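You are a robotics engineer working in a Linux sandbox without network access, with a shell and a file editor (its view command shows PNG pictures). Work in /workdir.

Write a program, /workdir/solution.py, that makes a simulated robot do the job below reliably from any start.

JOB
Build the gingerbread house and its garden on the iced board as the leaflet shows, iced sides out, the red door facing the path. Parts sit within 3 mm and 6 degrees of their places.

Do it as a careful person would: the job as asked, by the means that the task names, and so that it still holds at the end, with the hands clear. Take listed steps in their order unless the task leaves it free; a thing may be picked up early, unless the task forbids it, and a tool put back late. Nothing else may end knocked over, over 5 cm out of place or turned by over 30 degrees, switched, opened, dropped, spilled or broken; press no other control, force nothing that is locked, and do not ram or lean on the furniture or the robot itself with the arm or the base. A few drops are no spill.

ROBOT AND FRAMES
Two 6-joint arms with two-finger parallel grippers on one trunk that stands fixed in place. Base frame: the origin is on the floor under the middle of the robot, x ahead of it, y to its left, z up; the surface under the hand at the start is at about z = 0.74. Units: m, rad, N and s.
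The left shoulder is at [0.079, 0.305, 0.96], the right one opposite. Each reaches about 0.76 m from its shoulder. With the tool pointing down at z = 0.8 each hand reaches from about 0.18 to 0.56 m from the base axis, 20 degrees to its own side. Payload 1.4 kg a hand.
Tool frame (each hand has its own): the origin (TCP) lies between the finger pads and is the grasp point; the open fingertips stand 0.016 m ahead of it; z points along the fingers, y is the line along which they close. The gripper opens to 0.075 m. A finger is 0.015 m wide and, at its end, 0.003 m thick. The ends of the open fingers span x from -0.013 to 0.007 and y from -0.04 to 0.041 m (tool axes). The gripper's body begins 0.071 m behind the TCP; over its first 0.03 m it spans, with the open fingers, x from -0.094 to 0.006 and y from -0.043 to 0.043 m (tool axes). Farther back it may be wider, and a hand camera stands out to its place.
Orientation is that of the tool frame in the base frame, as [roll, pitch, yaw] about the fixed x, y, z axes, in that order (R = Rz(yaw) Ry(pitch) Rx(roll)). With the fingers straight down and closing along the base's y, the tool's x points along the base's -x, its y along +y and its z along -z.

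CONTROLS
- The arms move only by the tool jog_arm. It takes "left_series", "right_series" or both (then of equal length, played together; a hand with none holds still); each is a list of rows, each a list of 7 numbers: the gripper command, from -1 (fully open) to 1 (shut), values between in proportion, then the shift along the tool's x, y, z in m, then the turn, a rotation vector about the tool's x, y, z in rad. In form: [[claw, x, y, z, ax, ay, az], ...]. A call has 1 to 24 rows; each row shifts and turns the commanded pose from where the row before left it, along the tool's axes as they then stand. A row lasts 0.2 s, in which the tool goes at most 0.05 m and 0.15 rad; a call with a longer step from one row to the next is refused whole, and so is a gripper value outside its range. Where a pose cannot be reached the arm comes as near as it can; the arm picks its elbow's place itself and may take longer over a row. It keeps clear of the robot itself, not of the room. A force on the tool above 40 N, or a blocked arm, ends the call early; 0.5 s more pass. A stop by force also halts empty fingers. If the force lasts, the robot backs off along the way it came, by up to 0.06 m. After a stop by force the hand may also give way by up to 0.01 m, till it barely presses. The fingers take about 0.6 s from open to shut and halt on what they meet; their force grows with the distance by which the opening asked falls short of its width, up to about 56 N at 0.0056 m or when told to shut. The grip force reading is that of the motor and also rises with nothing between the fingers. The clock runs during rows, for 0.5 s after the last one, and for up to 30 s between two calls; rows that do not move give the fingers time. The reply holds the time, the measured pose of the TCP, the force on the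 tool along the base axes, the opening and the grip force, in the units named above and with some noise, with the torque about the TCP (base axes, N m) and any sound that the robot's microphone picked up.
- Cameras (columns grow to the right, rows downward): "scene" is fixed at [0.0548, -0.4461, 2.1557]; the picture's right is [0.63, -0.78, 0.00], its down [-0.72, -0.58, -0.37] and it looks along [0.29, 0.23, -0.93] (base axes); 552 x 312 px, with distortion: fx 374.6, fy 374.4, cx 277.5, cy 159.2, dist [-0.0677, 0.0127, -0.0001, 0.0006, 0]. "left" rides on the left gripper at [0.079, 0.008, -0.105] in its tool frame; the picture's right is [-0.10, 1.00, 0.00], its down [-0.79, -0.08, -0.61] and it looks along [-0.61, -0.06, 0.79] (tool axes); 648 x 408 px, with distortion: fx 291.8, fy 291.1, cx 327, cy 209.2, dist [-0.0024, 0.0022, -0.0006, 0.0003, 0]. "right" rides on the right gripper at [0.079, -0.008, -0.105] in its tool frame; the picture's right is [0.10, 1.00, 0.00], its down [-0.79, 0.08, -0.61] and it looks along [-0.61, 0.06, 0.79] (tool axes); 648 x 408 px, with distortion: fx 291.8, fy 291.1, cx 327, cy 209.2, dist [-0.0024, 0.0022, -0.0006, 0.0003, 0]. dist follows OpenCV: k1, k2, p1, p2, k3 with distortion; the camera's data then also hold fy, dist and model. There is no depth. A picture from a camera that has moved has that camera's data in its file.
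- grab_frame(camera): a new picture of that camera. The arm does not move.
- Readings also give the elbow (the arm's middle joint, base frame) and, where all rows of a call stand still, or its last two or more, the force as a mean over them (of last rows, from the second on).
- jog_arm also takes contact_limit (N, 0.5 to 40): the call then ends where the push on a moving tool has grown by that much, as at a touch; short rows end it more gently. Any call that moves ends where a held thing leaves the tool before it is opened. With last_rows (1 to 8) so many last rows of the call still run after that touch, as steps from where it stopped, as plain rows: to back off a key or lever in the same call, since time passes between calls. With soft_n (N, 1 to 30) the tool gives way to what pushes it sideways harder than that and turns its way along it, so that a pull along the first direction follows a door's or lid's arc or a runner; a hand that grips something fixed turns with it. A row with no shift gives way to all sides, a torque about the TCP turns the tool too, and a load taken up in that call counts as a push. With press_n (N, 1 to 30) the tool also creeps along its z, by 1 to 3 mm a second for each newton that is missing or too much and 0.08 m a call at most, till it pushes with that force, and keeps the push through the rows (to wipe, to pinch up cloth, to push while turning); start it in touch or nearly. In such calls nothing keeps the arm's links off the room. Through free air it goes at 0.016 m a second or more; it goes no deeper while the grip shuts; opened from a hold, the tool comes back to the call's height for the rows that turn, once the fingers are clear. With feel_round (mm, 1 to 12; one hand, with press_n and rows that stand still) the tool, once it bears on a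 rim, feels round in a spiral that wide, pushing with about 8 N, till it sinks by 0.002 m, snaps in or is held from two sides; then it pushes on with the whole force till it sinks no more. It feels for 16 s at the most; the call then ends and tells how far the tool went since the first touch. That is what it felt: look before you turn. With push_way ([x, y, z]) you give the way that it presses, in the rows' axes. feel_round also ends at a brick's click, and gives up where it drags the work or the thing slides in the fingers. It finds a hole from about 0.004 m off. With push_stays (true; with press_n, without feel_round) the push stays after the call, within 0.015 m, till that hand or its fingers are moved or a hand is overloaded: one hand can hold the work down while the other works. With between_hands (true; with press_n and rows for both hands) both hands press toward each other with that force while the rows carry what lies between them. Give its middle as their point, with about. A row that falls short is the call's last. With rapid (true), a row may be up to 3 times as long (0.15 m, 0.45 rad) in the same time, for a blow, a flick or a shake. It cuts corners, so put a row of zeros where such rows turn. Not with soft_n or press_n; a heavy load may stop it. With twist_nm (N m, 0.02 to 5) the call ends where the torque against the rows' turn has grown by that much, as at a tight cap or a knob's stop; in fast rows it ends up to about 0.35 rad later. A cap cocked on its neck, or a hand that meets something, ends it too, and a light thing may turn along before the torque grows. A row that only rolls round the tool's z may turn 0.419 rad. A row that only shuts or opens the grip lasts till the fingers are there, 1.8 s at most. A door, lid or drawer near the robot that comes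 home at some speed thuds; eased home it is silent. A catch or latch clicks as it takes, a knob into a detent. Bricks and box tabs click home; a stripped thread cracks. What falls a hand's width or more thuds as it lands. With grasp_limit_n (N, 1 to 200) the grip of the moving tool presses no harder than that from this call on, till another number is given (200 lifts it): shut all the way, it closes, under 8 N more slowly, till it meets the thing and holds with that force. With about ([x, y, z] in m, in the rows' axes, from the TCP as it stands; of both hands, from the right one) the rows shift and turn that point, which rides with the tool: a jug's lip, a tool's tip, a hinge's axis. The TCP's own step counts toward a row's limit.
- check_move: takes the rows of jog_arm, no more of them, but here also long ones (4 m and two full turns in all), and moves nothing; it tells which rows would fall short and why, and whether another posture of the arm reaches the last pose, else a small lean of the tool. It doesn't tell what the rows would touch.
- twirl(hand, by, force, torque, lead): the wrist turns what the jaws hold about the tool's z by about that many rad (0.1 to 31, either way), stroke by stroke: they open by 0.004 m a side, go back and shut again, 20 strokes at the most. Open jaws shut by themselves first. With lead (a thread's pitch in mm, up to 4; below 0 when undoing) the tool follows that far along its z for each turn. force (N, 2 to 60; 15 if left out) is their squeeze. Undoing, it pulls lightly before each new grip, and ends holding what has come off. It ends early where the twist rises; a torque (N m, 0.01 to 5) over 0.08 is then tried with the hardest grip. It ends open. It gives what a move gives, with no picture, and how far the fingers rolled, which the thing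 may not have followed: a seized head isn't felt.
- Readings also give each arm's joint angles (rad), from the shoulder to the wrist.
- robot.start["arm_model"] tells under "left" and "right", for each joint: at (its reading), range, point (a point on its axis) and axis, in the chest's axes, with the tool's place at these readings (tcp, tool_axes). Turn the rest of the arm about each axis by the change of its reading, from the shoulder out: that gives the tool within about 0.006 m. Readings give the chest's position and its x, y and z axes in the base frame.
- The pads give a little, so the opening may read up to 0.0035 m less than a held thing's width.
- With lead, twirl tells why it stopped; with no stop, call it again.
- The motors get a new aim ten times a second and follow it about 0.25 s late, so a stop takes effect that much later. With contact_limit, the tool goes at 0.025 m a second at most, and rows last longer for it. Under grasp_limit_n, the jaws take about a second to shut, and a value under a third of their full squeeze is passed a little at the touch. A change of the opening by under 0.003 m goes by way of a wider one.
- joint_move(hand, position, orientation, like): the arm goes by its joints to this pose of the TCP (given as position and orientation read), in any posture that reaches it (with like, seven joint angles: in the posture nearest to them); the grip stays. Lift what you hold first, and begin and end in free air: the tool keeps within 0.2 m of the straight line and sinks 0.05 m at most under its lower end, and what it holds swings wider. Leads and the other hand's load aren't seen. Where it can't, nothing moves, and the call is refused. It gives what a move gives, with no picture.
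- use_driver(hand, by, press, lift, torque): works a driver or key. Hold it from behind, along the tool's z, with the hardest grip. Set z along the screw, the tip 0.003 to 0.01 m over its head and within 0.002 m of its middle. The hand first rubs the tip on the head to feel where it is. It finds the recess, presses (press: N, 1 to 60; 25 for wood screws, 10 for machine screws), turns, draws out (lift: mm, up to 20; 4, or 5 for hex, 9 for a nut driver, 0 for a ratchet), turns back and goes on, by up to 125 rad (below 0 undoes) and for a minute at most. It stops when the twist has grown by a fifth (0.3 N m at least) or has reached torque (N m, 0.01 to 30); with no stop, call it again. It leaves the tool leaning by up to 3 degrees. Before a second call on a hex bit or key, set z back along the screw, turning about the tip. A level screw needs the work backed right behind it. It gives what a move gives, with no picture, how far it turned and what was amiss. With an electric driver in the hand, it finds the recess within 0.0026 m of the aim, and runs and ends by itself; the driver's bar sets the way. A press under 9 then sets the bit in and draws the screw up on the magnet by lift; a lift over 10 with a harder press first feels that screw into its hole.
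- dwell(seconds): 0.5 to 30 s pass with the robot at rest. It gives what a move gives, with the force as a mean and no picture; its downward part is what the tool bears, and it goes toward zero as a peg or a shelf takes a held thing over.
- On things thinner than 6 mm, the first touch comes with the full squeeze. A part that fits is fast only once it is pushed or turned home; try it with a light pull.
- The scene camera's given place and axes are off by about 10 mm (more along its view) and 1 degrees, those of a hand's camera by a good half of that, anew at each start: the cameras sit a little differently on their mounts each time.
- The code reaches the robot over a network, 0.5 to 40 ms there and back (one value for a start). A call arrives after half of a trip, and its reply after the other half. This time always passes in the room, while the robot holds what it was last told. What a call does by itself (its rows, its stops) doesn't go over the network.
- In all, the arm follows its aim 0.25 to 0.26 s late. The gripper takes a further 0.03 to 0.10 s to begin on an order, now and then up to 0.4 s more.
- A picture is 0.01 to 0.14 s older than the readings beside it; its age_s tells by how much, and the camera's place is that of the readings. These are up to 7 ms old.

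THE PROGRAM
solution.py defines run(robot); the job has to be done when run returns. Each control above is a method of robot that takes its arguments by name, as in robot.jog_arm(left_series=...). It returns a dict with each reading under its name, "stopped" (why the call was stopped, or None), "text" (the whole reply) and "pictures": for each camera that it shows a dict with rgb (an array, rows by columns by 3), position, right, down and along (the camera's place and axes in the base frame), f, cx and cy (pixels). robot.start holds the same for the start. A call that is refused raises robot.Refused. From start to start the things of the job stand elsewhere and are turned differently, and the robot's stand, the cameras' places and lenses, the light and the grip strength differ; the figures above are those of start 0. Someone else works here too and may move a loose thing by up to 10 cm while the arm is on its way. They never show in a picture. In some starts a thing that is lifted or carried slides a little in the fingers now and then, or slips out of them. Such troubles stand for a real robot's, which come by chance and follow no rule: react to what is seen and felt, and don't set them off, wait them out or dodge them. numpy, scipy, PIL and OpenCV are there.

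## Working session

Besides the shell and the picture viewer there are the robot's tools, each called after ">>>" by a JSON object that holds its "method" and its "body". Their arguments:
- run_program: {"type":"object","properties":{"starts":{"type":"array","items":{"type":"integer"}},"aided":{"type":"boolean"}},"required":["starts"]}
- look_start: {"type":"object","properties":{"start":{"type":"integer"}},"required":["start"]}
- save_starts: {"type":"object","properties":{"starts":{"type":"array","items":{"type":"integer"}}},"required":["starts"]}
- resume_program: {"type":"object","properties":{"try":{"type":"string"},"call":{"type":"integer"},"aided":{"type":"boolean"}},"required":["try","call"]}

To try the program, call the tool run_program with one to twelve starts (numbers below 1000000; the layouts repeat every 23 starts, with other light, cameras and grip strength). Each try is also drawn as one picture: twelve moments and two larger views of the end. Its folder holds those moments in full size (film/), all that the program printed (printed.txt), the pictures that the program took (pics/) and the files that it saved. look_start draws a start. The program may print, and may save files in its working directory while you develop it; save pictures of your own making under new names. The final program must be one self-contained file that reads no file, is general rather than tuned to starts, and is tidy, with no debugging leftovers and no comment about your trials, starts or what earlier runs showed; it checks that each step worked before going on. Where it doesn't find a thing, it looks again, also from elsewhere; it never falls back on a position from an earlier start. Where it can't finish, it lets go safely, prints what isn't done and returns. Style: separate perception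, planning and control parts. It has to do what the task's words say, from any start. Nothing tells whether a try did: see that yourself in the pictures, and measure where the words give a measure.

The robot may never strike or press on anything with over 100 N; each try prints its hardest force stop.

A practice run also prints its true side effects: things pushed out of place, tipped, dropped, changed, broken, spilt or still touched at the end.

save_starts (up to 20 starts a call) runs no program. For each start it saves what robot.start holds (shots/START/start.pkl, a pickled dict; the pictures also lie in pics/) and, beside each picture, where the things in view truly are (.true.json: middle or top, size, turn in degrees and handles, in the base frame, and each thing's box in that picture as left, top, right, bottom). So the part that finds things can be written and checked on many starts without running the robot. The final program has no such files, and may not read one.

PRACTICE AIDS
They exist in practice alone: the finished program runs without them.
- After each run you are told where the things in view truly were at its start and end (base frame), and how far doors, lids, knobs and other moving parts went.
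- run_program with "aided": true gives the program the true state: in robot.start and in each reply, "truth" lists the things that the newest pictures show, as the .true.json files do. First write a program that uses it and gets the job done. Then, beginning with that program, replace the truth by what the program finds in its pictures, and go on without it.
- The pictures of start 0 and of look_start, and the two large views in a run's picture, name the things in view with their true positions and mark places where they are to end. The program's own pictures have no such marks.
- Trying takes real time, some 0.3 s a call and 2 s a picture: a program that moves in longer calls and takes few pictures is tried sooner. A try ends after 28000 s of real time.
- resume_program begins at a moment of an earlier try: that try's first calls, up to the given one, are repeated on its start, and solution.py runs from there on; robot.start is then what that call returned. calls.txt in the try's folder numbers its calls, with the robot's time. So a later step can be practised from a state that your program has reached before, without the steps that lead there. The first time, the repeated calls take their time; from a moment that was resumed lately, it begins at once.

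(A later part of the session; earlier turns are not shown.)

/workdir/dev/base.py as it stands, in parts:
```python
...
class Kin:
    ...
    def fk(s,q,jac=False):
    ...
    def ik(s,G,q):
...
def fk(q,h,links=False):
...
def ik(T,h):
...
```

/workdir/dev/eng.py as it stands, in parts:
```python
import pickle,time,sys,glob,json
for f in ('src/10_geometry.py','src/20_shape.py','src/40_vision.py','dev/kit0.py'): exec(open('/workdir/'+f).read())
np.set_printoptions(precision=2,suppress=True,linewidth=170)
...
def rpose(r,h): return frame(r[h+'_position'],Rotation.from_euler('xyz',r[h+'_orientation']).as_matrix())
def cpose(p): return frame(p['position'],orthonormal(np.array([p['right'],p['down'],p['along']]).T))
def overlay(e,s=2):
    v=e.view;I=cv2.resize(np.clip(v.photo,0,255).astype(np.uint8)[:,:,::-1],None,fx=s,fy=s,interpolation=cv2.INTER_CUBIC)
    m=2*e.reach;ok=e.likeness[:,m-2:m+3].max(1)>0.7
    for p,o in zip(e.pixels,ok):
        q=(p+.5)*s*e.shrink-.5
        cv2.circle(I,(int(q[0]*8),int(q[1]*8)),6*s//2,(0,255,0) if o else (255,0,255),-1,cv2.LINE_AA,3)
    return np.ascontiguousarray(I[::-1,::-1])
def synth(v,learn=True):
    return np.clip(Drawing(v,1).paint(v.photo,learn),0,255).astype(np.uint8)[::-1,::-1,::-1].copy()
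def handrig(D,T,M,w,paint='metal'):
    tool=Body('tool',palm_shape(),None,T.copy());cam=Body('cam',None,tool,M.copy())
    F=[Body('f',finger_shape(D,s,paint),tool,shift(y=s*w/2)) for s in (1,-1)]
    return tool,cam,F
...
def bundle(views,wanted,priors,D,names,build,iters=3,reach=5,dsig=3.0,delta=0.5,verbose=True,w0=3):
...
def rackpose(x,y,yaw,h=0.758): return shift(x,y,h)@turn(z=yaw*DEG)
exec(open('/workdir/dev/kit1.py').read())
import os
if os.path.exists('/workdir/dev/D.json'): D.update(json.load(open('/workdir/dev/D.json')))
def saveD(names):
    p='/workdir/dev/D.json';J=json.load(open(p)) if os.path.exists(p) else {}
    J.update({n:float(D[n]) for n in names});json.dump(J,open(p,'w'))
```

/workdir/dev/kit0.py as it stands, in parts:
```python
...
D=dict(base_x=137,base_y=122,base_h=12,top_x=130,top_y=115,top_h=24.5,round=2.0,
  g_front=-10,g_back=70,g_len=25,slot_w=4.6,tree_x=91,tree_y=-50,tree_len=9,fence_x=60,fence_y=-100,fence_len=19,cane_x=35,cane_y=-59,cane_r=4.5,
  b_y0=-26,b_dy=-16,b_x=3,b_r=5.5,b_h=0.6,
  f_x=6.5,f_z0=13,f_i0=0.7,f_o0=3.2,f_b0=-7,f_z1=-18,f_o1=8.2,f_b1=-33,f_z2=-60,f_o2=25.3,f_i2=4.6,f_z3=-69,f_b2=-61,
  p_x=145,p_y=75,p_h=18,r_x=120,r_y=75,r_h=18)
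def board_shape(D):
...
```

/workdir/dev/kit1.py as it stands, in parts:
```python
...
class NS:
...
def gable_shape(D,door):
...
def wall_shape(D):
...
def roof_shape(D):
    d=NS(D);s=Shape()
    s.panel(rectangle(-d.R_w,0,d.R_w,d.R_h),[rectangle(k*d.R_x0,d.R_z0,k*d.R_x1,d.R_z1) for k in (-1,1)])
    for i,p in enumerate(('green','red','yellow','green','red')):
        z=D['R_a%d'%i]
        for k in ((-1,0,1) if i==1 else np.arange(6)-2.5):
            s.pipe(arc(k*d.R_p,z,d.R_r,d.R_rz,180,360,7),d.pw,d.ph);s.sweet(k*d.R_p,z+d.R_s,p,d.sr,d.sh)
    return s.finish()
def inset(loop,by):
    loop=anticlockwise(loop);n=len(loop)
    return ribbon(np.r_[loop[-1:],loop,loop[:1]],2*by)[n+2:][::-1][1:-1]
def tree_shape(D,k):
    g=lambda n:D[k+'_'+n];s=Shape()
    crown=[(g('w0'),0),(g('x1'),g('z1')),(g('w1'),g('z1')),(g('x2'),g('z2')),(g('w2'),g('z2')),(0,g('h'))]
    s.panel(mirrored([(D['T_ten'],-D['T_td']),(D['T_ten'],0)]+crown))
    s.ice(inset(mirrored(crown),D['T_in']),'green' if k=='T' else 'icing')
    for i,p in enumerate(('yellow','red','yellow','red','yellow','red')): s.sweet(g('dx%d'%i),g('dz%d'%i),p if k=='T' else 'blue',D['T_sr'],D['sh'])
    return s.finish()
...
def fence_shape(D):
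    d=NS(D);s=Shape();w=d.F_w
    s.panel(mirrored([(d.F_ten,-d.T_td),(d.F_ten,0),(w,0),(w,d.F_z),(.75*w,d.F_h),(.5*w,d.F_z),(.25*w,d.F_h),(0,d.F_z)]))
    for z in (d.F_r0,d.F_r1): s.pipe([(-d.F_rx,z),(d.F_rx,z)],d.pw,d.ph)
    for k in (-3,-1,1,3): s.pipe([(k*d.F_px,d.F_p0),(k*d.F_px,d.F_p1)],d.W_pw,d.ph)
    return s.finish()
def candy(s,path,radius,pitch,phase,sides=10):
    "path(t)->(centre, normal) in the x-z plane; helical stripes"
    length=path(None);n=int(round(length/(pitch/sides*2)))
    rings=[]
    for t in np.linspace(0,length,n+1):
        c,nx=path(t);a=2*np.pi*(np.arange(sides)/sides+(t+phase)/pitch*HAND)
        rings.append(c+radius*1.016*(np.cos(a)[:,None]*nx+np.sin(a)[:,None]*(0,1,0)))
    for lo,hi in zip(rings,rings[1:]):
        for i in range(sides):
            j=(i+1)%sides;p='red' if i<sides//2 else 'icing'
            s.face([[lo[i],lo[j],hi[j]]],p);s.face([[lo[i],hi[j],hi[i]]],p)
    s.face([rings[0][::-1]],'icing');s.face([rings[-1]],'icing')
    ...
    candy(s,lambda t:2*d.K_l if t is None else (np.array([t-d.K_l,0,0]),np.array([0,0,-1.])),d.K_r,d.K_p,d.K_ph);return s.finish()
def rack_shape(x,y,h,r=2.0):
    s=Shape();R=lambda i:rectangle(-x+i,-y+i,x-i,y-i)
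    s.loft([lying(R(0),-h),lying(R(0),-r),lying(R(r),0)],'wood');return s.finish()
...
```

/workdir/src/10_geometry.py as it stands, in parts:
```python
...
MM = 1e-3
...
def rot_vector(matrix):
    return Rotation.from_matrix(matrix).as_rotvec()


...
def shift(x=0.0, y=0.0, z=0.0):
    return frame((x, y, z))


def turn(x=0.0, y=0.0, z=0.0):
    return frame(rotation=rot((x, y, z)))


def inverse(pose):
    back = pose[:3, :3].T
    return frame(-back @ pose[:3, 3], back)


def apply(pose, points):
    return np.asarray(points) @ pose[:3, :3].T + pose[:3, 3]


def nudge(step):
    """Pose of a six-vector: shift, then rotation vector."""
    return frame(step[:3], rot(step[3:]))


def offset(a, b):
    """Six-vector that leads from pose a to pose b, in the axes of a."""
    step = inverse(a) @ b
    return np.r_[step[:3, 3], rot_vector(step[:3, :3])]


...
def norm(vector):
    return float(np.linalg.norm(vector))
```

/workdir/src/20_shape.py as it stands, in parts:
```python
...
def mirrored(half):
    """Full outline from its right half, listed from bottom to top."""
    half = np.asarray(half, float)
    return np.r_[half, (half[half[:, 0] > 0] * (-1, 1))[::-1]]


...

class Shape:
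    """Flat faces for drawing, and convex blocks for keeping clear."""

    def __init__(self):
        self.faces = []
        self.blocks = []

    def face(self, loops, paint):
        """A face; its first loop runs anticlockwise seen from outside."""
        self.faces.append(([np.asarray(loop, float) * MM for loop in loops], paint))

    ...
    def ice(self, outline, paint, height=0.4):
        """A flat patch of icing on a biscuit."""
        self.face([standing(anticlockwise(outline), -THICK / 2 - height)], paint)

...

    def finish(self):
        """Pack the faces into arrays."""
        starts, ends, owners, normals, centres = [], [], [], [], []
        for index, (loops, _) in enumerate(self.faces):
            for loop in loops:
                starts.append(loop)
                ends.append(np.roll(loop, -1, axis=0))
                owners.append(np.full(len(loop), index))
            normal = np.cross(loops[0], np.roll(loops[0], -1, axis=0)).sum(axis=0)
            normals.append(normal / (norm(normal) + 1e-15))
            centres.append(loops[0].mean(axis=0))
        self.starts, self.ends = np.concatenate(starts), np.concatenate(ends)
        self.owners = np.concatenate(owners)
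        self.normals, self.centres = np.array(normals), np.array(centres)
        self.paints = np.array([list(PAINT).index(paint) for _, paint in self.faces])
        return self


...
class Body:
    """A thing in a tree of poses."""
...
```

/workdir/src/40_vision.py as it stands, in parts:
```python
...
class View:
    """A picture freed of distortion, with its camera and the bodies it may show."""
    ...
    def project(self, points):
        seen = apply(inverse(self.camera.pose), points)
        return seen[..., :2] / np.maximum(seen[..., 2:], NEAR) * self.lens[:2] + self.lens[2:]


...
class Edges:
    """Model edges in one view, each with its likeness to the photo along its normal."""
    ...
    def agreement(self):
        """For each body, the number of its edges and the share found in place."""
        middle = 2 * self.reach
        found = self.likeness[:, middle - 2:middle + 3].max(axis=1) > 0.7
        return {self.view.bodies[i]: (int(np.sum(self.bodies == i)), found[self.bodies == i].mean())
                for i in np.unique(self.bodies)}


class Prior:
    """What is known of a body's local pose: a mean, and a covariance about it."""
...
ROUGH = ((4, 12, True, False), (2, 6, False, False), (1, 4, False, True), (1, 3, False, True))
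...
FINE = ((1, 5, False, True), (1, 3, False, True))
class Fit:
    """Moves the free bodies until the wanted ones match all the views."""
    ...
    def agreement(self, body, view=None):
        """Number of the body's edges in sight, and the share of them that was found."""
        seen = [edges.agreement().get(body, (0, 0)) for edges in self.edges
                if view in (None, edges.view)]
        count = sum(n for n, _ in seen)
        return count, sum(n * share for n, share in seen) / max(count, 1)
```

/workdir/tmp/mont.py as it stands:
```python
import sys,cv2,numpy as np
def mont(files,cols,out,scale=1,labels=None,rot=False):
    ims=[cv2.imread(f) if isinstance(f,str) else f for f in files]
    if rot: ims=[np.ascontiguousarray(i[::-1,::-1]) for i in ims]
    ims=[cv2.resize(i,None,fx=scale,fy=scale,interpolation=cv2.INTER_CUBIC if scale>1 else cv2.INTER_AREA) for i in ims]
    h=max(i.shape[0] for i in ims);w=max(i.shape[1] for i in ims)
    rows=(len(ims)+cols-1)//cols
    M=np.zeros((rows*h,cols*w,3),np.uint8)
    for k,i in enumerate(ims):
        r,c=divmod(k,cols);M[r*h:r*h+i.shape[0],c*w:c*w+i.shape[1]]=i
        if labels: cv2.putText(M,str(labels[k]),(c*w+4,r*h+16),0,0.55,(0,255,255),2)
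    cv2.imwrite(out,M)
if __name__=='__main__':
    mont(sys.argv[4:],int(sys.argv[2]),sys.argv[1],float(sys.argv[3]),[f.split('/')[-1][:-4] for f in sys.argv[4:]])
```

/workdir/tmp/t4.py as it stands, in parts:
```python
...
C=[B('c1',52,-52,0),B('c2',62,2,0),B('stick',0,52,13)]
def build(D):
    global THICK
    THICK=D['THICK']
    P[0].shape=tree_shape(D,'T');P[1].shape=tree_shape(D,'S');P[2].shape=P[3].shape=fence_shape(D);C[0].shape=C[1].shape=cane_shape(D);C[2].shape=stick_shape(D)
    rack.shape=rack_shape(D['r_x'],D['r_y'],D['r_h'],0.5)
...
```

View /workdir/tmp/b.png

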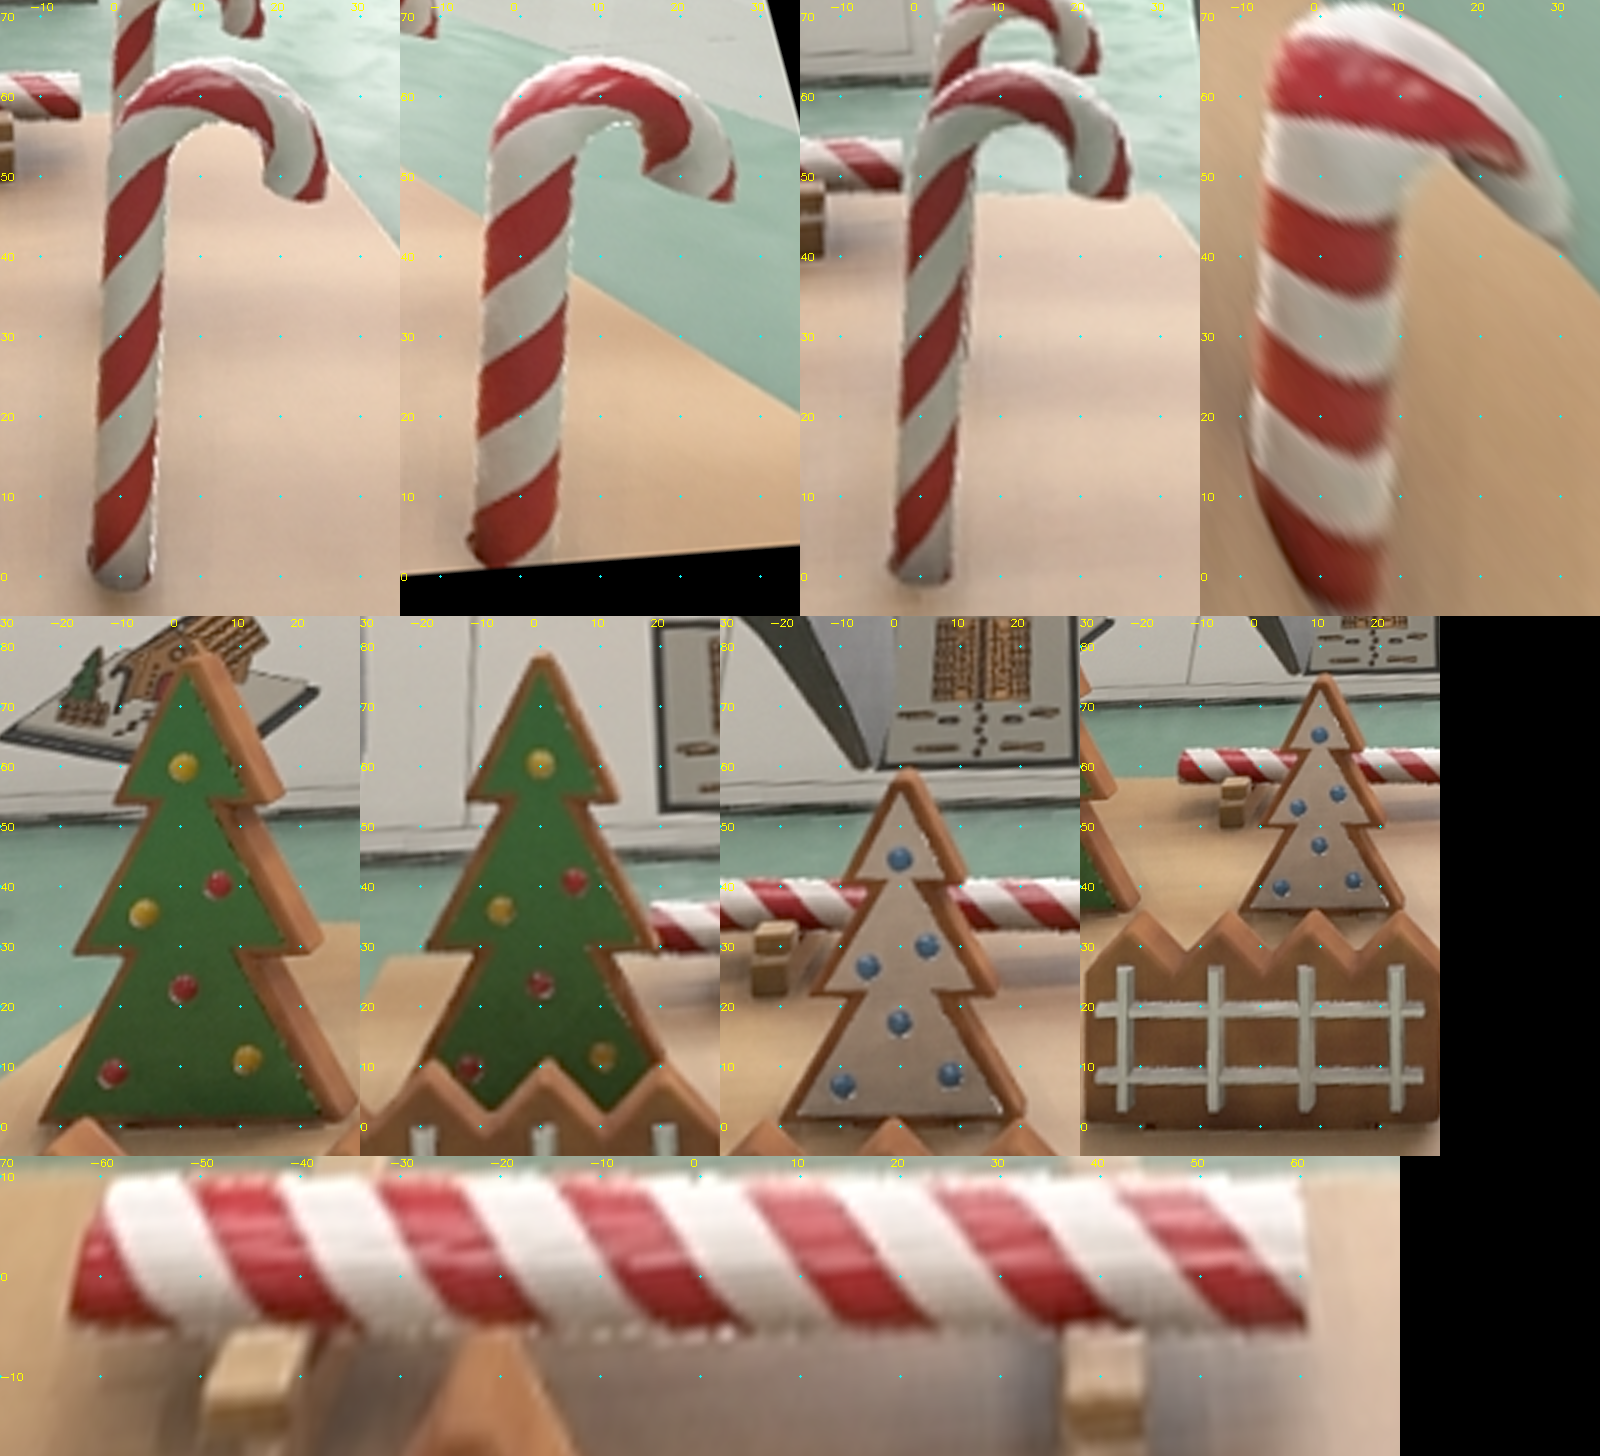

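```bash
cd /workdir; python3 - <<'EOF'
s=open('src/20_shape.py').read()
b=s.index('    def finish')
s=s[:b]+'''    def candy(self, centres, sides, radius, phase):
        """A red and white twisted rod along a line in the x-z plane."""
        angle = np.linspace(0, 2 * np.pi, 13)
        steps = np.linalg.norm(np.diff(centres, axis=0), axis=1)
        grid = []
        for centre, side, run in zip(centres, sides, np.r_[0, np.cumsum(steps)]):
            ring = np.outer(np.cos(angle), side) + np.outer(np.sin(angle), (0, 1, 0))
            grid.append(np.c_[centre + 1.012 * radius * ring, (run + phase) / STRIPE - 2 * angle / np.pi])
        for low, high in zip(grid, grid[1:]):
            for i in range(12):
                quad = np.array([low[i], low[i + 1], high[i + 1], high[i]])
                for band in range(int(np.floor(quad[:, 3].min())), int(np.ceil(quad[:, 3].max()))):
                    strip = cut(cut(quad, band, 1), band + 1, -1)
                    if len(strip) > 2:
                        self.face([strip[:, :3]], "red" if band % 2 else "icing")
        self.face([grid[0][:0:-1, :3]], "icing")
        self.face([grid[-1][1:, :3]], "icing")

'''+s[b:]
s=s.replace('''class Shape:''','''def cut(polygon, level, sign):
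    """The part of a polygon whose last coordinate lies to one side of a level."""
    kept = []
    for a, b in zip(polygon, np.roll(polygon, -1, axis=0)):
        over_a, over_b = sign * (a[-1] - level), sign * (b[-1] - level)
        if over_a >= 0:
            kept.append(a)
        if over_a * over_b < 0:
            kept.append(a + (b - a) * over_a / (over_a - over_b))
    return np.array(kept)


class Shape:''')
open('src/20_shape.py','w').write(s)
s=open('dev/kit1.py').read()
a=s.index('def candy');b=s.index('def rack_shape')
s=s[:a]+'''D.update(STRIPE=9.0,T_tip=1.2,T_h=78,S_h=57.5)
def cane_shape(D):
    global STRIPE
    d=NS(D);s=Shape();STRIPE=d.STRIPE
    a=np.r_[0,np.linspace(0,np.pi,9),np.pi];z=np.r_[-12-d.C_z,np.zeros(9),d.C_end-d.C_z]+d.C_z
    sides=np.c_[np.cos(a),0*a,-np.sin(a)]
    s.candy(np.c_[d.C_R+0*a,0*a,z]-d.C_R*sides,sides,d.C_r,d.C_ph);return s.finish()
def stick_shape(D):
    global STRIPE
    d=NS(D);s=Shape();STRIPE=d.K_s
    s.candy(np.array([(-d.K_l,0,0),(d.K_l,0,0)]),[(0,0,-1)]*2,d.K_r,d.K_ph);return s.finish()
D['K_s']=9.0
'''+s[b:]
s=s.replace("(g('w2'),g('z2')),(0,g('h'))]","(g('w2'),g('z2')),(D['T_tip'],g('h'))]").replace("s.ice(inset(mirrored(crown),D['T_in'])","s.ice(inset(mirrored(crown[:-1]+[(0,g('h')+2.4)]),D['T_in'])")
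open('dev/kit1.py','w').write(s)
import json
J=json.load(open('dev/D.json'));J.update(T_h=78,S_h=57.5);json.dump(J,open('dev/D.json','w'))
EOF
cat > tmp/t5.py <<'EOF'
__name__='x'
exec(open('/workdir/tmp/t4.py').read())
for b in C[:2]: b.local=b.local@turn(y=0.035)
best=[]
for ph in range(0,18,2):
    D['C_ph']=D['K_ph']=ph;build(D)
    E=[Edges(V[k],C,1,3,True) for k in (0,3,6,7,9)]
    best.append([np.mean([e.agreement().get(b,(0,0))[1] for e in E]) for b in C]);print(ph,best[-1])
best=np.array(best);D['C_ph']=2.*best[:,:2].sum(1).argmax();D['K_ph']=2.*best[:,2].argmax();build(D)
V=V[:13]
pri={v.camera.parent:pri[v.camera.parent] for v in V}
for b in P: pri[b]=Prior(b.local,[.001,.001,.0005,.02,.003,.005])
for b in C: pri[b]=Prior(b.local,[.001,.001,.0005,.02,.02,.02])
names='T_w0 T_x1 T_z1 T_w1 T_x2 T_z2 T_w2 T_h T_tip T_in S_w0 S_x1 S_z1 S_w1 S_x2 S_z2 S_w2 S_h F_z F_h F_p0 F_p1 C_r C_R C_z C_end C_ph K_r K_l K_ph K_s STRIPE r_x r_y'.split()
E=bundle(V,[rack]+P+C,pri,D,names,build,iters=4,reach=4,dsig=2,delta=0.2)
saveD(names)
for b in P+C: print(b.name,b.local[:3,3]*1e3,rot_vector(b.local[:3,:3])*1e3)
mont([overlay(E[k],2)[300:,300:1100] for k in (6,8)]+[cv2.resize(synth(V[k]),None,fx=2,fy=2)[300:,300:1100] for k in (6,8)],2,'tmp/b.png',1)
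EOF
time python3 tmp/t5.py | tail -22
```

```text
29 [-2.13  5.21  4.11 31.52 45.69 31.46] [0.15 0.72 0.65 0.43 0.29]
0 [np.float64(0.6138056025611721), np.float64(0.6652752255182006), np.float64(0.24970107039231465)]
2 [np.float64(0.4294423663355702), np.float64(0.5161476453644201), np.float64(0.12245223062284005)]
4 [np.float64(0.3683739983254507), np.float64(0.4453134426189454), np.float64(0.07597520020666496)]
6 [np.float64(0.2548406470693389), np.float64(0.37038559605061355), np.float64(0.09110155837669058)]
8 [np.float64(0.23353158510455513), np.float64(0.3447976798355639), np.float64(0.165253989787228)]
10 [np.float64(0.27318130176687855), np.float64(0.4072019406928484), np.float64(0.31004326307567126)]
12 [np.float64(0.3748086228376282), np.float64(0.49145905064589507), np.float64(0.447049900563257)]
14 [np.float64(0.5696496478188011), np.float64(0.8422579062803528), np.float64(0.5482988316979118)]
16 [np.float64(0.793887318312082), np.float64(0.827895383053898), np.float64(0.43463757055248015)]
it 0 n 24505 inl 0.70 rms 0.377
it 1 n 24081 inl 0.71 rms 0.365
it 2 n 24101 inl 0.72 rms 0.361
it 3 n 24060 inl 0.72 rms 0.357
T_w0=26.39(0.05), T_x1=10.34(0.07), T_z1=29.11(0.05), T_w1=20.11(0.05), T_x2=6.03(0.06), T_z2=54.13(0.06), T_w2=13.22(0.04), T_h=78.41(0.07), T_tip=1.44(0.04), T_in=1.63(0.02), S_w0=20.67(0.06), S_x1=8.30(0.08), S_z1=21.43(0.07), S_w1=15.89(0.06), S_x2=4.86(0.08), S_z2=39.95(0.08), S_w2=10.43(0.06), S_h=57.83(0.11), F_z=24.64(0.04), F_h=32.35(0.04), F_p0=3.68(0.07), F_p1=29.74(0.12), C_r=3.78(0.01), C_R=10.06(0.03), C_z=52.11(0.06), C_end=50.22(0.08), C_ph=16.31(0.05), K_r=5.24(0.03), K_l=62.57(0.25), K_ph=13.04(0.27), K_s=9.16(0.01), STRIPE=9.21(0.01), r_x=120.53(0.07), r_y=74.47(0.04)
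tall [-77.2    2.99  -0.81] [-16.95   3.84   1.95]
small [-3.31  2.42  0.23] [-10.03   6.15   6.54]
f1 [-79.68 -51.62   0.84] [-4.04  3.45  1.5 ]
f2 [ -1.1  -51.58   0.7 ] [1.52 2.3  0.69]
c1 [ 52.94 -52.02  -1.24] [-14.16  53.34  -2.49]
c2 [62.91  2.1  -1.42] [-12.66  51.5   -1.73]
stick [-1.65 52.58 13.97] [-3.76 -4.33 -5.46]
real	1m8.581s
user	1m8.498s
sys	0m2.941s
```

View /workdir/tmp/b.png

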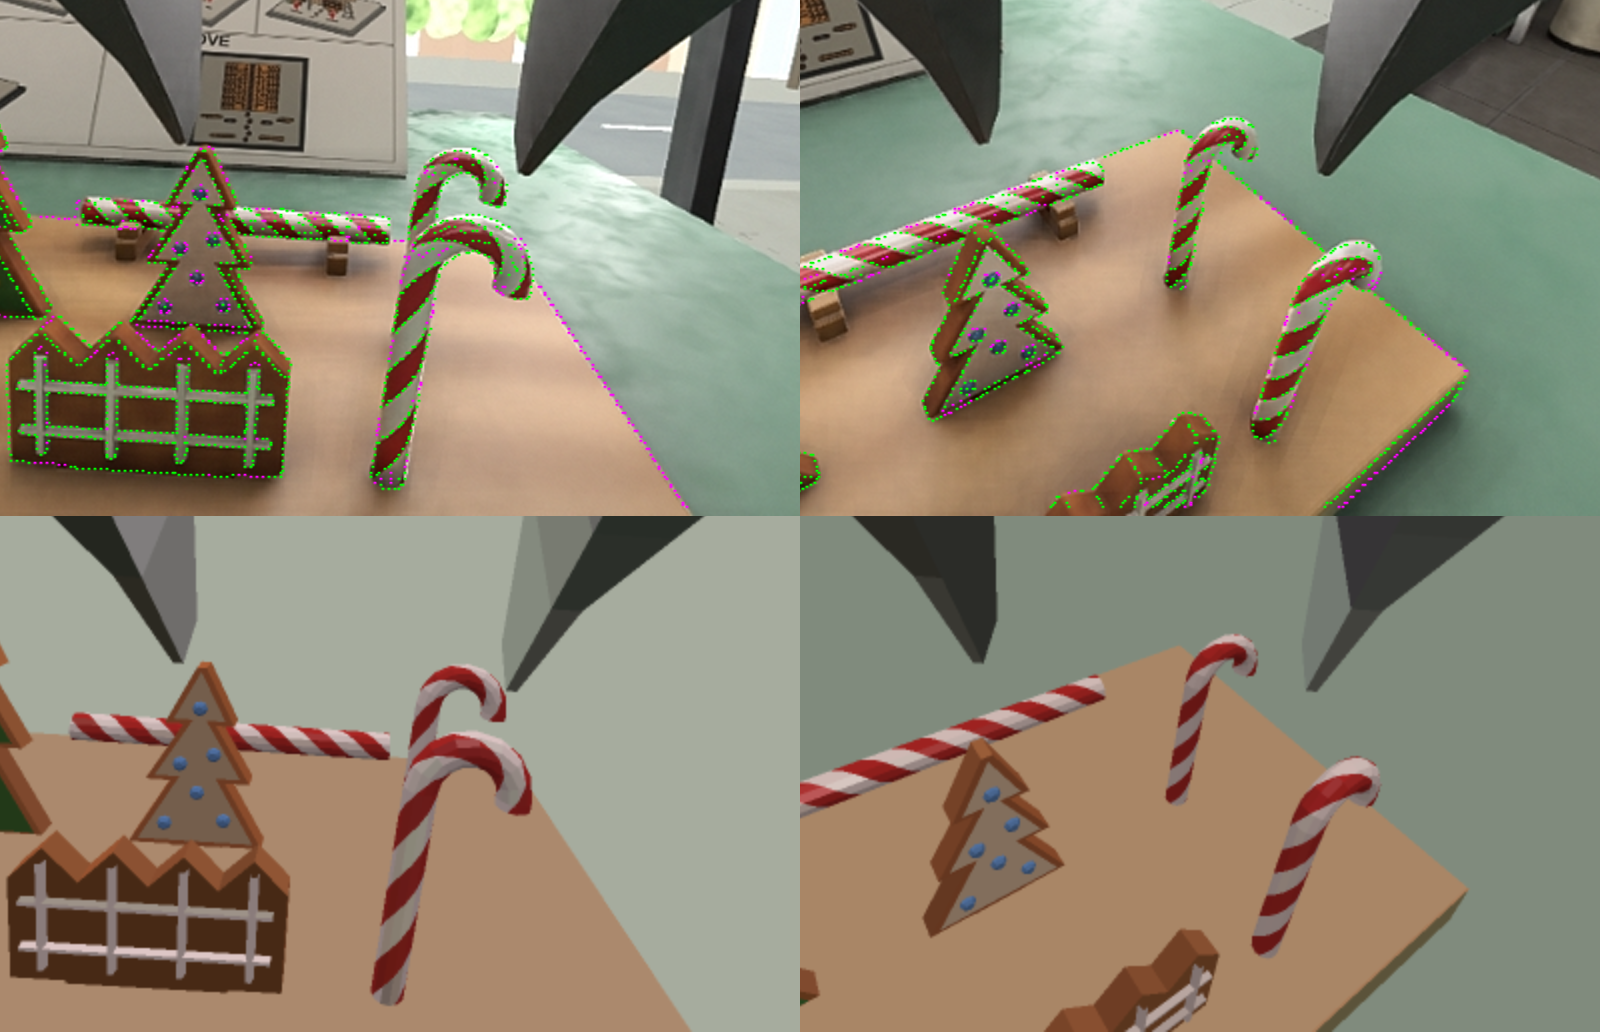

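```bash
cd /workdir; python3 - <<'EOF'
import json
J=json.load(open('dev/D.json'));J.update(K_l=60,K_ph=17.2,K_r=5.4,C_r=3.85,r_x=120,r_y=75,F_p1=28.5);json.dump(J,open('dev/D.json','w'))
EOF
cat > tmp/t6.py <<'EOF'
exec(open('/workdir/dev/eng.py').read())
import base as Bs
THICK=D['THICK']
st=pickle.load(open('shots/2/start.pkl','rb'))
board=Body('board',board_shape(D),None,rackpose(.505,-.1,-90,.765))
gr=Body('grack',rack_shape(120,75,18,.5),None,rackpose(.478,-.435,-98));pr_=Body('prack',rack_shape(145,75,18,.5),None,rackpose(.475,.254,-79))
B=lambda s,r,x,y,z,l=0:Body('',s,r,shift(x*MM,y*MM,z*MM)@turn(y=l))
G=[B(tree_shape(D,'T'),gr,-77.5,2.5,-.8),B(tree_shape(D,'S'),gr,-3.5,2.2,.2),B(fence_shape(D),gr,-79.8,-51.8,.8),B(fence_shape(D),gr,-1.4,-51.8,.7),B(cane_shape(D),gr,52.7,-52,-1.3,.05),B(cane_shape(D),gr,62.7,2,-1.3,.05),B(stick_shape(D),gr,0,52.4,13.6)]
P=[B(gable_shape(D,1),pr_,-71.4,54.2,1),B(gable_shape(D,0),pr_,71.4,54.2,1)]+[B(wall_shape(D),pr_,k*71.4,-54.2,-12) for k in (-1,1)]+[B(roof_shape(D),pr_,k*71.4,0,-11.5) for k in (-1,1)]
log,pics=pickle.load(open('runs/006_start2/log.pkl','rb'))
lp=[r['pictures']['left'] for r in pickle.load(open('runs/005_start2/log.pkl','rb')) if 'left' in r['pictures']][:20]
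out=[]
for h,p,obj,W in [('right',pics[k]['pic'],board,[board]) for k in range(12)]+[('right',pics[k]['pic'],gr,G) for k in range(13,30)]+[('left',p,pr_,P) for p in lp]:
    M0=inverse(rpose(st,h))@cpose(st['pictures'][h]);T=cpose(p)@inverse(M0)
    tool,cam,F=handrig(D,T,M0,0.075,'hidden')
    v=View(p,cam,[board,gr,pr_,tool]+F+P+G);pr={tool:Prior(T,[.006]*3+[.06]*3)};f=Fit([v],W,pr,ROUGH);f=Fit([v],W,pr,FINE)
    q=Bs.ik(T,h)[0]
    print(h,obj.name,q,offset(T,tool.local)*1e3,'%.2f'%np.mean([f.agreement(b)[1] for b in W]))
    out.append((h,obj.name,q,T,tool.local.copy(),f.covariance,obj.local))
pickle.dump(out,open('tmp/fix.pkl','wb'))
EOF
python3 tmp/t6.py
```

```text
right board [0.45 0.74 1.17 1.15 1.6  0.44] [ -3.6    4.19   7.33  54.12 -49.68  32.96] 1.00
right board [0.43 0.96 0.84 1.32 1.58 0.08] [ -4.02   5.92   7.64  70.17 -35.26  32.  ] 0.97
right board [ 0.43  0.97  0.83  1.33  1.58 -0.35] [-4.69  5.24  6.57 76.06 -3.84 32.53] 1.00
right board [ 0.44  1.02  0.74  1.39  1.59 -0.94] [-3.28  2.83  4.75 60.98 28.97 36.13] 1.00
right board [0.45 0.88 1.03 1.2  1.64 0.97] [ -4.4    4.29   9.17  27.37 -66.34  34.93] 0.93
right board [0.56 0.85 1.26 0.86 1.68 0.55] [ -3.88   4.2    7.52  49.81 -51.95  36.64] 0.99
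right board [ 0.55  0.74  1.48  0.65  1.42 -0.46] [-2.92  5.1   7.78 73.6   7.17 27.46] 0.93
right board [0.36 0.68 1.57 0.69 1.64 0.34] [ -2.88   5.01   6.72  54.98 -44.66  29.44] 1.00
right board [ 0.34  0.6   1.71  0.59  1.37 -0.68] [-2.39  4.68  6.26 68.95 15.04 25.65] 0.89
right board [0.4  0.96 1.03 0.94 1.65 0.39] [ -4.19   3.73   6.84  53.55 -46.28  34.64] 0.90
right board [ 0.4   0.87  1.25  0.77  1.38 -0.61] [-2.98  5.36  6.97 67.76 16.67 26.08] 1.00
right board [ 0.36  1.08  0.79  0.99  1.37 -0.65] [-4.07  5.77  6.96 66.51 17.5  26.59] 0.94
right grack [-0.23  0.04  2.52 -0.14  1.51 -0.06] [ -5.33   2.92   2.43  62.55 -16.8   45.84] 0.93
right grack [-0.21  0.43  1.77  0.72  1.55 -0.06] [ -3.83   1.52   4.41  61.29 -21.4   45.61] 0.92
right grack [-0.16  0.36  1.9   0.62  1.76  0.59] [ -6.33   2.36   4.63  45.64 -46.02  47.71] 0.89
right grack [-0.22  0.21  2.32 -0.11  1.52 -0.05] [ -4.98   2.86   2.88  61.8  -18.6   46.33] 0.87
right grack [-0.2   0.61  1.49  0.82  1.55 -0.06] [ -3.81   1.65   4.99  60.13 -21.94  46.37] 0.87
right grack [-0.16  0.54  1.64  0.7   1.76  0.59] [ -5.98   2.26   5.26  42.96 -45.18  48.35] 0.86
right grack [-0.49  0.28  2.22 -0.04  1.35 -0.26] [-2.93  2.19  3.58 52.2  -6.27 43.4 ] 0.85
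right grack [-0.41  0.67  1.39  0.87  1.51 -0.26] [ -1.59   0.1    5.45  50.44 -15.09  43.78] 0.87
right grack [-0.37  0.57  1.59  0.69  1.7   0.38] [ -4.08   0.44   4.27  40.83 -38.55  44.02] 0.73
right grack [-0.55  0.13  2.41 -0.07  1.31 -0.31] [-2.77  1.52  3.24 51.19 -3.94 40.56] 0.85
right grack [-0.44  0.49  1.68  0.76  1.5  -0.3 ] [ -1.72  -0.27   5.16  49.12 -12.62  39.64] 0.94
right grack [-0.41  0.4   1.85  0.6   1.69  0.35] [ -4.35   0.24   3.89  47.48 -33.28  43.39] 0.91
right grack [-0.31  0.81  1.08  1.22  1.58 -0.15] [ -2.93  -0.22   5.05  53.63 -24.89  42.95] 0.86
right grack [-0.31  0.71  1.32  1.02  1.63  0.54] [ -2.77   3.82   5.05  38.61 -45.28  37.97] 0.81
right grack [-0.27  0.7   1.35  1.06  1.77  1.38] [ -7.7    4.29   6.02   2.16 -45.92  47.2 ] 0.70
right grack [-0.3   0.7   1.32  1.04  1.49 -0.82] [-1.16  3.1   4.96 54.59 11.55 37.04] 0.81
right grack [-0.35  0.71  1.3   1.12  1.36 -1.57] [-0.9   5.11  4.43 31.98 37.09 37.13] 0.66
left prack [ 0.01  0.    2.51 -0.01  1.69  0.17] [  0.59   2.81  -5.34 -21.99 -30.6  -69.23] 0.94
left prack [-0.08  0.15  2.18  0.43  1.46 -0.29] [  2.75   1.2   -4.76 -34.59 -23.07 -59.71] 0.91
left prack [-0.05  0.39  1.77  0.67  1.61  0.13] [  0.92   2.36  -4.43 -24.63 -25.75 -66.19] 0.87
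left prack [-0.08  0.4   1.75  0.7   1.46 -0.39] [  2.06   0.24  -4.64 -36.09 -17.17 -60.29] 0.88
left prack [-0.07  0.53  1.44  0.85  1.6   0.12] [  0.34   1.9   -4.49 -24.85 -23.18 -66.06] 0.63
left prack [-0.1   0.55  1.43  0.88  1.45 -0.41] [  1.27  -0.24  -4.52 -34.92 -14.65 -59.75] 0.77
left prack [-0.04  0.2   2.06  0.22  1.65  0.12] [  0.2    2.25  -5.81 -22.07 -26.55 -68.11] 0.61
left prack [0.47 0.22 2.23 0.14 1.95 0.55] [  1.3    2.11  -5.23 -19.92 -33.5  -67.1 ] 0.91
left prack [0.42 0.42 1.8  0.71 1.91 1.01] [  2.2    0.56  -4.17  -8.66 -36.59 -65.98] 0.90
left prack [0.29 0.56 1.51 0.79 1.72 0.47] [  2.4   -0.81  -4.71 -23.83 -29.75 -61.57] 0.92
left prack [0.3  0.62 1.42 0.94 1.82 1.  ] [  0.29   1.15  -3.71 -11.28 -29.64 -68.66] 0.87
left prack [0.24 0.71 1.16 0.99 1.71 0.42] [  2.36  -1.61  -4.74 -23.69 -27.7  -61.2 ] 0.58
left prack [0.26 0.8  0.98 1.17 1.81 0.95] [  0.12   0.69  -4.11 -11.93 -26.29 -67.73] 0.73
left prack [0.32 0.38 1.82 0.35 1.88 0.44] [  1.25   1.01  -6.2  -20.44 -29.58 -68.24] 0.61
left prack [0.1  0.69 1.13 1.31 1.57 0.29] [  1.69   0.17  -2.9  -30.19 -30.04 -60.17] 0.85
left prack [ 0.1   0.54  1.45  1.05  1.53 -0.41] [  2.75  -0.36  -3.83 -42.55 -14.75 -62.53] 0.84
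left prack [0.13 0.54 1.42 1.1  1.67 1.  ] [ -0.54   1.47  -3.36  -9.68 -27.87 -66.85] 0.91
left prack [ 0.04  0.53  1.47  1.06  1.38 -1.17] [  2.62  -1.15  -3.89 -40.33   3.69 -56.93] 0.82
left prack [0.19 0.58 1.35 1.19 1.77 1.59] [ -1.38   0.17  -3.72   1.4  -18.79 -69.3 ] 0.81
left prack [0.24 0.03 2.13 0.56 1.78 0.4 ] [  1.72   2.7   -4.69 -23.33 -33.66 -68.55] 0.93
```

```bash
cd /workdir; cat > tmp/t7.py <<'EOF'
exec(open('/workdir/dev/eng.py').read())
import base as Bs
from scipy.optimize import least_squares
out=pickle.load(open('tmp/fix.pkl','rb'))
def grav(q,h):
    f=lambda q:(lambda T,L:0.7*(L[0][2]+L[1][2])/2+0.9*(L[1][2]+L[2][2])/2+0.4*L[3][2]+0.7*apply(T,(-.04,0,-.11))[2])(*Bs.fk(q,h,True))*9.81
    return np.array([(f(q+1e-4*e)-f(q))/1e-4 for e in np.eye(6)])
for h in ('right','left'):
  O=[o for o in out if o[0]==h]
  for name,sig in (('joints+mount',(.05,.005,.02,1e-6,1e-6)),('+sag',(.05,.005,.02,.01,1e-6)),('+base',(.05,.005,.02,.01,1))):
    S=np.r_[[sig[0]]*6,[sig[1]]*3,[sig[2]]*3,[sig[3]]*6,np.r_[[.005]*3,[.02]*3]*sig[4],[.0005,.0005,.0005,.005]*2]
    def errs(x):
        x=x*S;R=[]
        for _,n,q,T,Tt,C,L in O:
            p=nudge(x[18:24])@Bs.fk(q+x[:6]+x[12:18]*grav(q,h),h)@nudge(x[6:12])
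            o=x[24:28] if n=='board' else x[28:32]
            R.append(offset(p,L@nudge(np.r_[o[:3],0,0,o[3]])@inverse(L)@Tt))
        return np.array(R)
    def res(x):
        R=errs(x);return np.r_[np.concatenate([np.linalg.solve(np.linalg.cholesky(o[5]*4+np.diag([.0005]*3+[.002]*3)**2),r) for r,o in zip(R,O)]),x]
    x=least_squares(res,np.zeros(32),loss='soft_l1').x;R=errs(x)*1e3
    print(h,name,'\n',x*S*1e3,'\n rms',np.sqrt((R**2).mean(0)))
  print(R)
EOF
python3 tmp/t7.py
```

```text
right joints+mount 
 [ 16.42  -6.93  13.65 -24.22  54.97  48.34  -3.51   3.08   6.58  12.83  -4.61   3.79   0.    -0.    -0.    -0.     0.     0.     0.    -0.    -0.     0.    -0.     0.
   0.04   3.16   0.13  -3.83  -0.16   2.95  -1.93   7.72] 
 rms [0.69 1.05 0.58 8.49 5.97 2.71]
right +sag 
 [ 16.9  -25.19   9.06 -21.05  55.    48.02  -3.28   3.06   8.46  12.67  -5.32   3.77  -0.    -1.49  -1.66 -11.88  -3.24   0.01   0.    -0.     0.     0.    -0.     0.
   0.23   2.25   0.24  -3.01  -0.39   2.18  -1.37   8.56] 
 rms [0.63 1.07 0.59 8.6  5.76 2.77]
right +base 
 [-14.76  33.7  -12.78 -28.91  49.73  39.27  -3.49   3.19   8.3   11.96  -5.01   3.09  -0.     0.91  -4.07  -7.85  -0.79   0.01   6.8   -1.     3.23  -0.57 -22.51  27.47
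   0.02   0.22   0.56   2.66   0.    -0.27  -0.67  12.04] 
 rms [0.59 0.89 0.49 3.26 2.02 2.55]
[[ 0.06 -0.65 -0.86 -1.93 -0.81  0.25]
 [-0.07  1.13 -0.26  1.26 -3.44 -0.79]
 [-0.63  0.59 -0.31  1.12  1.62 -0.17]
 [ 0.93 -1.56 -0.45 -4.3  -0.68  3.08]
 [-0.66 -0.44  0.68  0.39 -0.05  0.65]
 [-0.08 -0.31 -0.04 -2.15  1.8   3.55]
 [ 0.41  0.32  0.42  2.26  0.07  0.19]
 [ 0.73  1.51  0.19 -2.47 -1.25 -3.27]
 [ 0.24  0.14  0.06  3.2  -0.84 -1.58]
 [-0.88 -0.62  0.29 -2.38 -0.53  2.08]
 [ 0.08  0.27  0.25  0.21  3.53 -1.29]
 [-0.58  0.27  0.39  0.56  2.75 -0.65]
 [-0.18  0.94 -0.17  4.15 -0.8   1.46]
 [-0.21 -0.34 -0.42  3.04 -0.08  2.92]
 [-0.18  0.35  0.09  5.8  -0.04  1.09]
 [ 0.17  0.84  0.16  3.26 -1.48  2.05]
 [-0.11 -0.23  0.13  1.79  0.23  3.68]
 [ 0.14  0.22  0.68  3.41  1.28  1.68]
 [ 0.03  0.07  0.71 -3.32  1.64 -2.19]
 [ 0.24 -1.47  0.48 -6.13 -2.36  1.13]
 [ 0.37 -0.37 -0.52 -3.35 -1.62 -2.51]
 [-0.16 -0.65  0.51 -3.33  1.25 -5.31]
 [-0.23 -1.83  0.25 -6.95 -2.19 -3.  ]
 [-0.1  -0.36 -0.86  2.74  1.55 -3.24]
 [-0.05 -1.67 -0.54 -4.38 -4.38  0.57]
 [ 2.45  2.08 -1.28  0.68 -0.23 -6.23]
 [-0.18  0.38  0.21  3.1   5.82  0.17]
 [ 0.07  0.24  0.37 -2.65 -0.43 -3.69]
 [-0.26 -0.12  0.01 -1.47 -0.13 -0.64]]
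left joints+mount 
 [  0.83 -10.09  14.43 -21.04  16.83  66.23   0.45   1.65  -3.26 -18.56  -7.51  -8.09   0.    -0.    -0.     0.     0.    -0.     0.    -0.     0.     0.    -0.    -0.
  -0.     0.     0.     0.     0.32   3.14  -0.14  11.64] 
 rms [0.59 0.76 0.38 2.2  3.13 2.46]
left +sag 
 [  2.45 -29.21  23.79 -20.59  17.08  67.38   1.03   1.71  -2.29 -18.78  -6.91  -8.19  -0.    -1.65   0.84  -3.86   9.24   0.08  -0.    -0.    -0.    -0.    -0.    -0.
  -0.    -0.     0.     0.     0.3    1.35   0.16  11.44] 
 rms [0.67 0.85 0.32 2.1  2.32 2.47]
left +base 
 [ -7.91  -4.22  12.47 -18.11  15.19  67.68   0.46   1.43  -3.8  -19.66  -3.61  -7.98   0.    -1.05   0.31  -1.17   5.02   0.08   7.15   5.9   -3.82   0.19 -16.83 -19.79
   0.    -0.    -0.    -0.     0.03  -0.05   0.03   1.74] 
 rms [0.57 0.81 0.29 1.1  1.87 1.95]
[[ 0.16  0.64  0.    0.17 -2.16 -1.52]
 [ 0.56 -0.18 -0.06 -0.86 -1.93  1.63]
 [-0.08  1.18 -0.07  1.67  0.27 -2.13]
 [-0.01 -0.3  -0.05 -0.26  0.75  0.75]
 [-0.59  1.3  -0.01  1.6   1.7  -2.04]
 [-0.42 -0.33  0.08  0.42  2.1   1.33]
 [-0.32  1.21  0.15  0.69 -0.36 -0.73]
 [ 0.24  0.02  0.83 -1.01 -1.81  1.8 ]
 [ 1.89 -1.21 -0.19  0.82 -4.84  2.78]
 [ 0.58 -1.56 -0.27  0.01 -0.19  3.  ]
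 [-0.29 -0.05  0.29 -1.24  0.31 -1.75]
 [ 0.59 -1.62 -0.17  1.    0.53  3.2 ]
 [-0.79  0.2   0.1  -0.52  2.89 -1.11]
 [ 0.01  0.17  0.43  0.04 -0.31  0.01]
 [ 0.35 -0.74 -0.1  -0.73 -2.8   2.26]
 [-0.02 -0.35 -0.06 -1.12  1.12 -1.23]
 [-0.38  0.18 -0.14 -0.22  0.37 -2.44]
 [-0.36  0.55  0.6   1.55  1.18  1.54]
 [-0.1  -0.33 -0.44 -2.31  1.51 -2.6 ]
 [ 0.31  0.58 -0.01 -1.84 -2.3  -1.71]]
```

```bash
cd /workdir; cat > tmp/t8.py <<'EOF'
exec(open('/workdir/dev/eng.py').read())
O=[]
for s in range(23):
    st=pickle.load(open(f'shots/{s}/start.pkl','rb'));p=st['pictures']['scene']
    v=View(p,Body('c',None,None,cpose(p)),[])
    X,Y=np.meshgrid(np.arange(1.1,0.1,-.004),np.arange(.7,-.8,-.004),indexing='ij')
    uv=v.project(np.stack([X,Y,X*0+.745],-1)).astype(np.float32)
    I=cv2.remap(v.photo,uv,None,cv2.INTER_LINEAR).clip(0,255).astype(np.uint8)[:,:,::-1].copy()
    for x in (0.3,.5,.7,.9):
        for y in np.arange(-.6,.7,.2): cv2.circle(I,(int((.7-y)/.004),int((1.1-x)/.004)),1,(255,0,255),-1)
    O.append(I)
mont(O,4,'tmp/b.png',1,list(range(23)))
EOF
python3 tmp/t8.py
```

```text
(no output)
```

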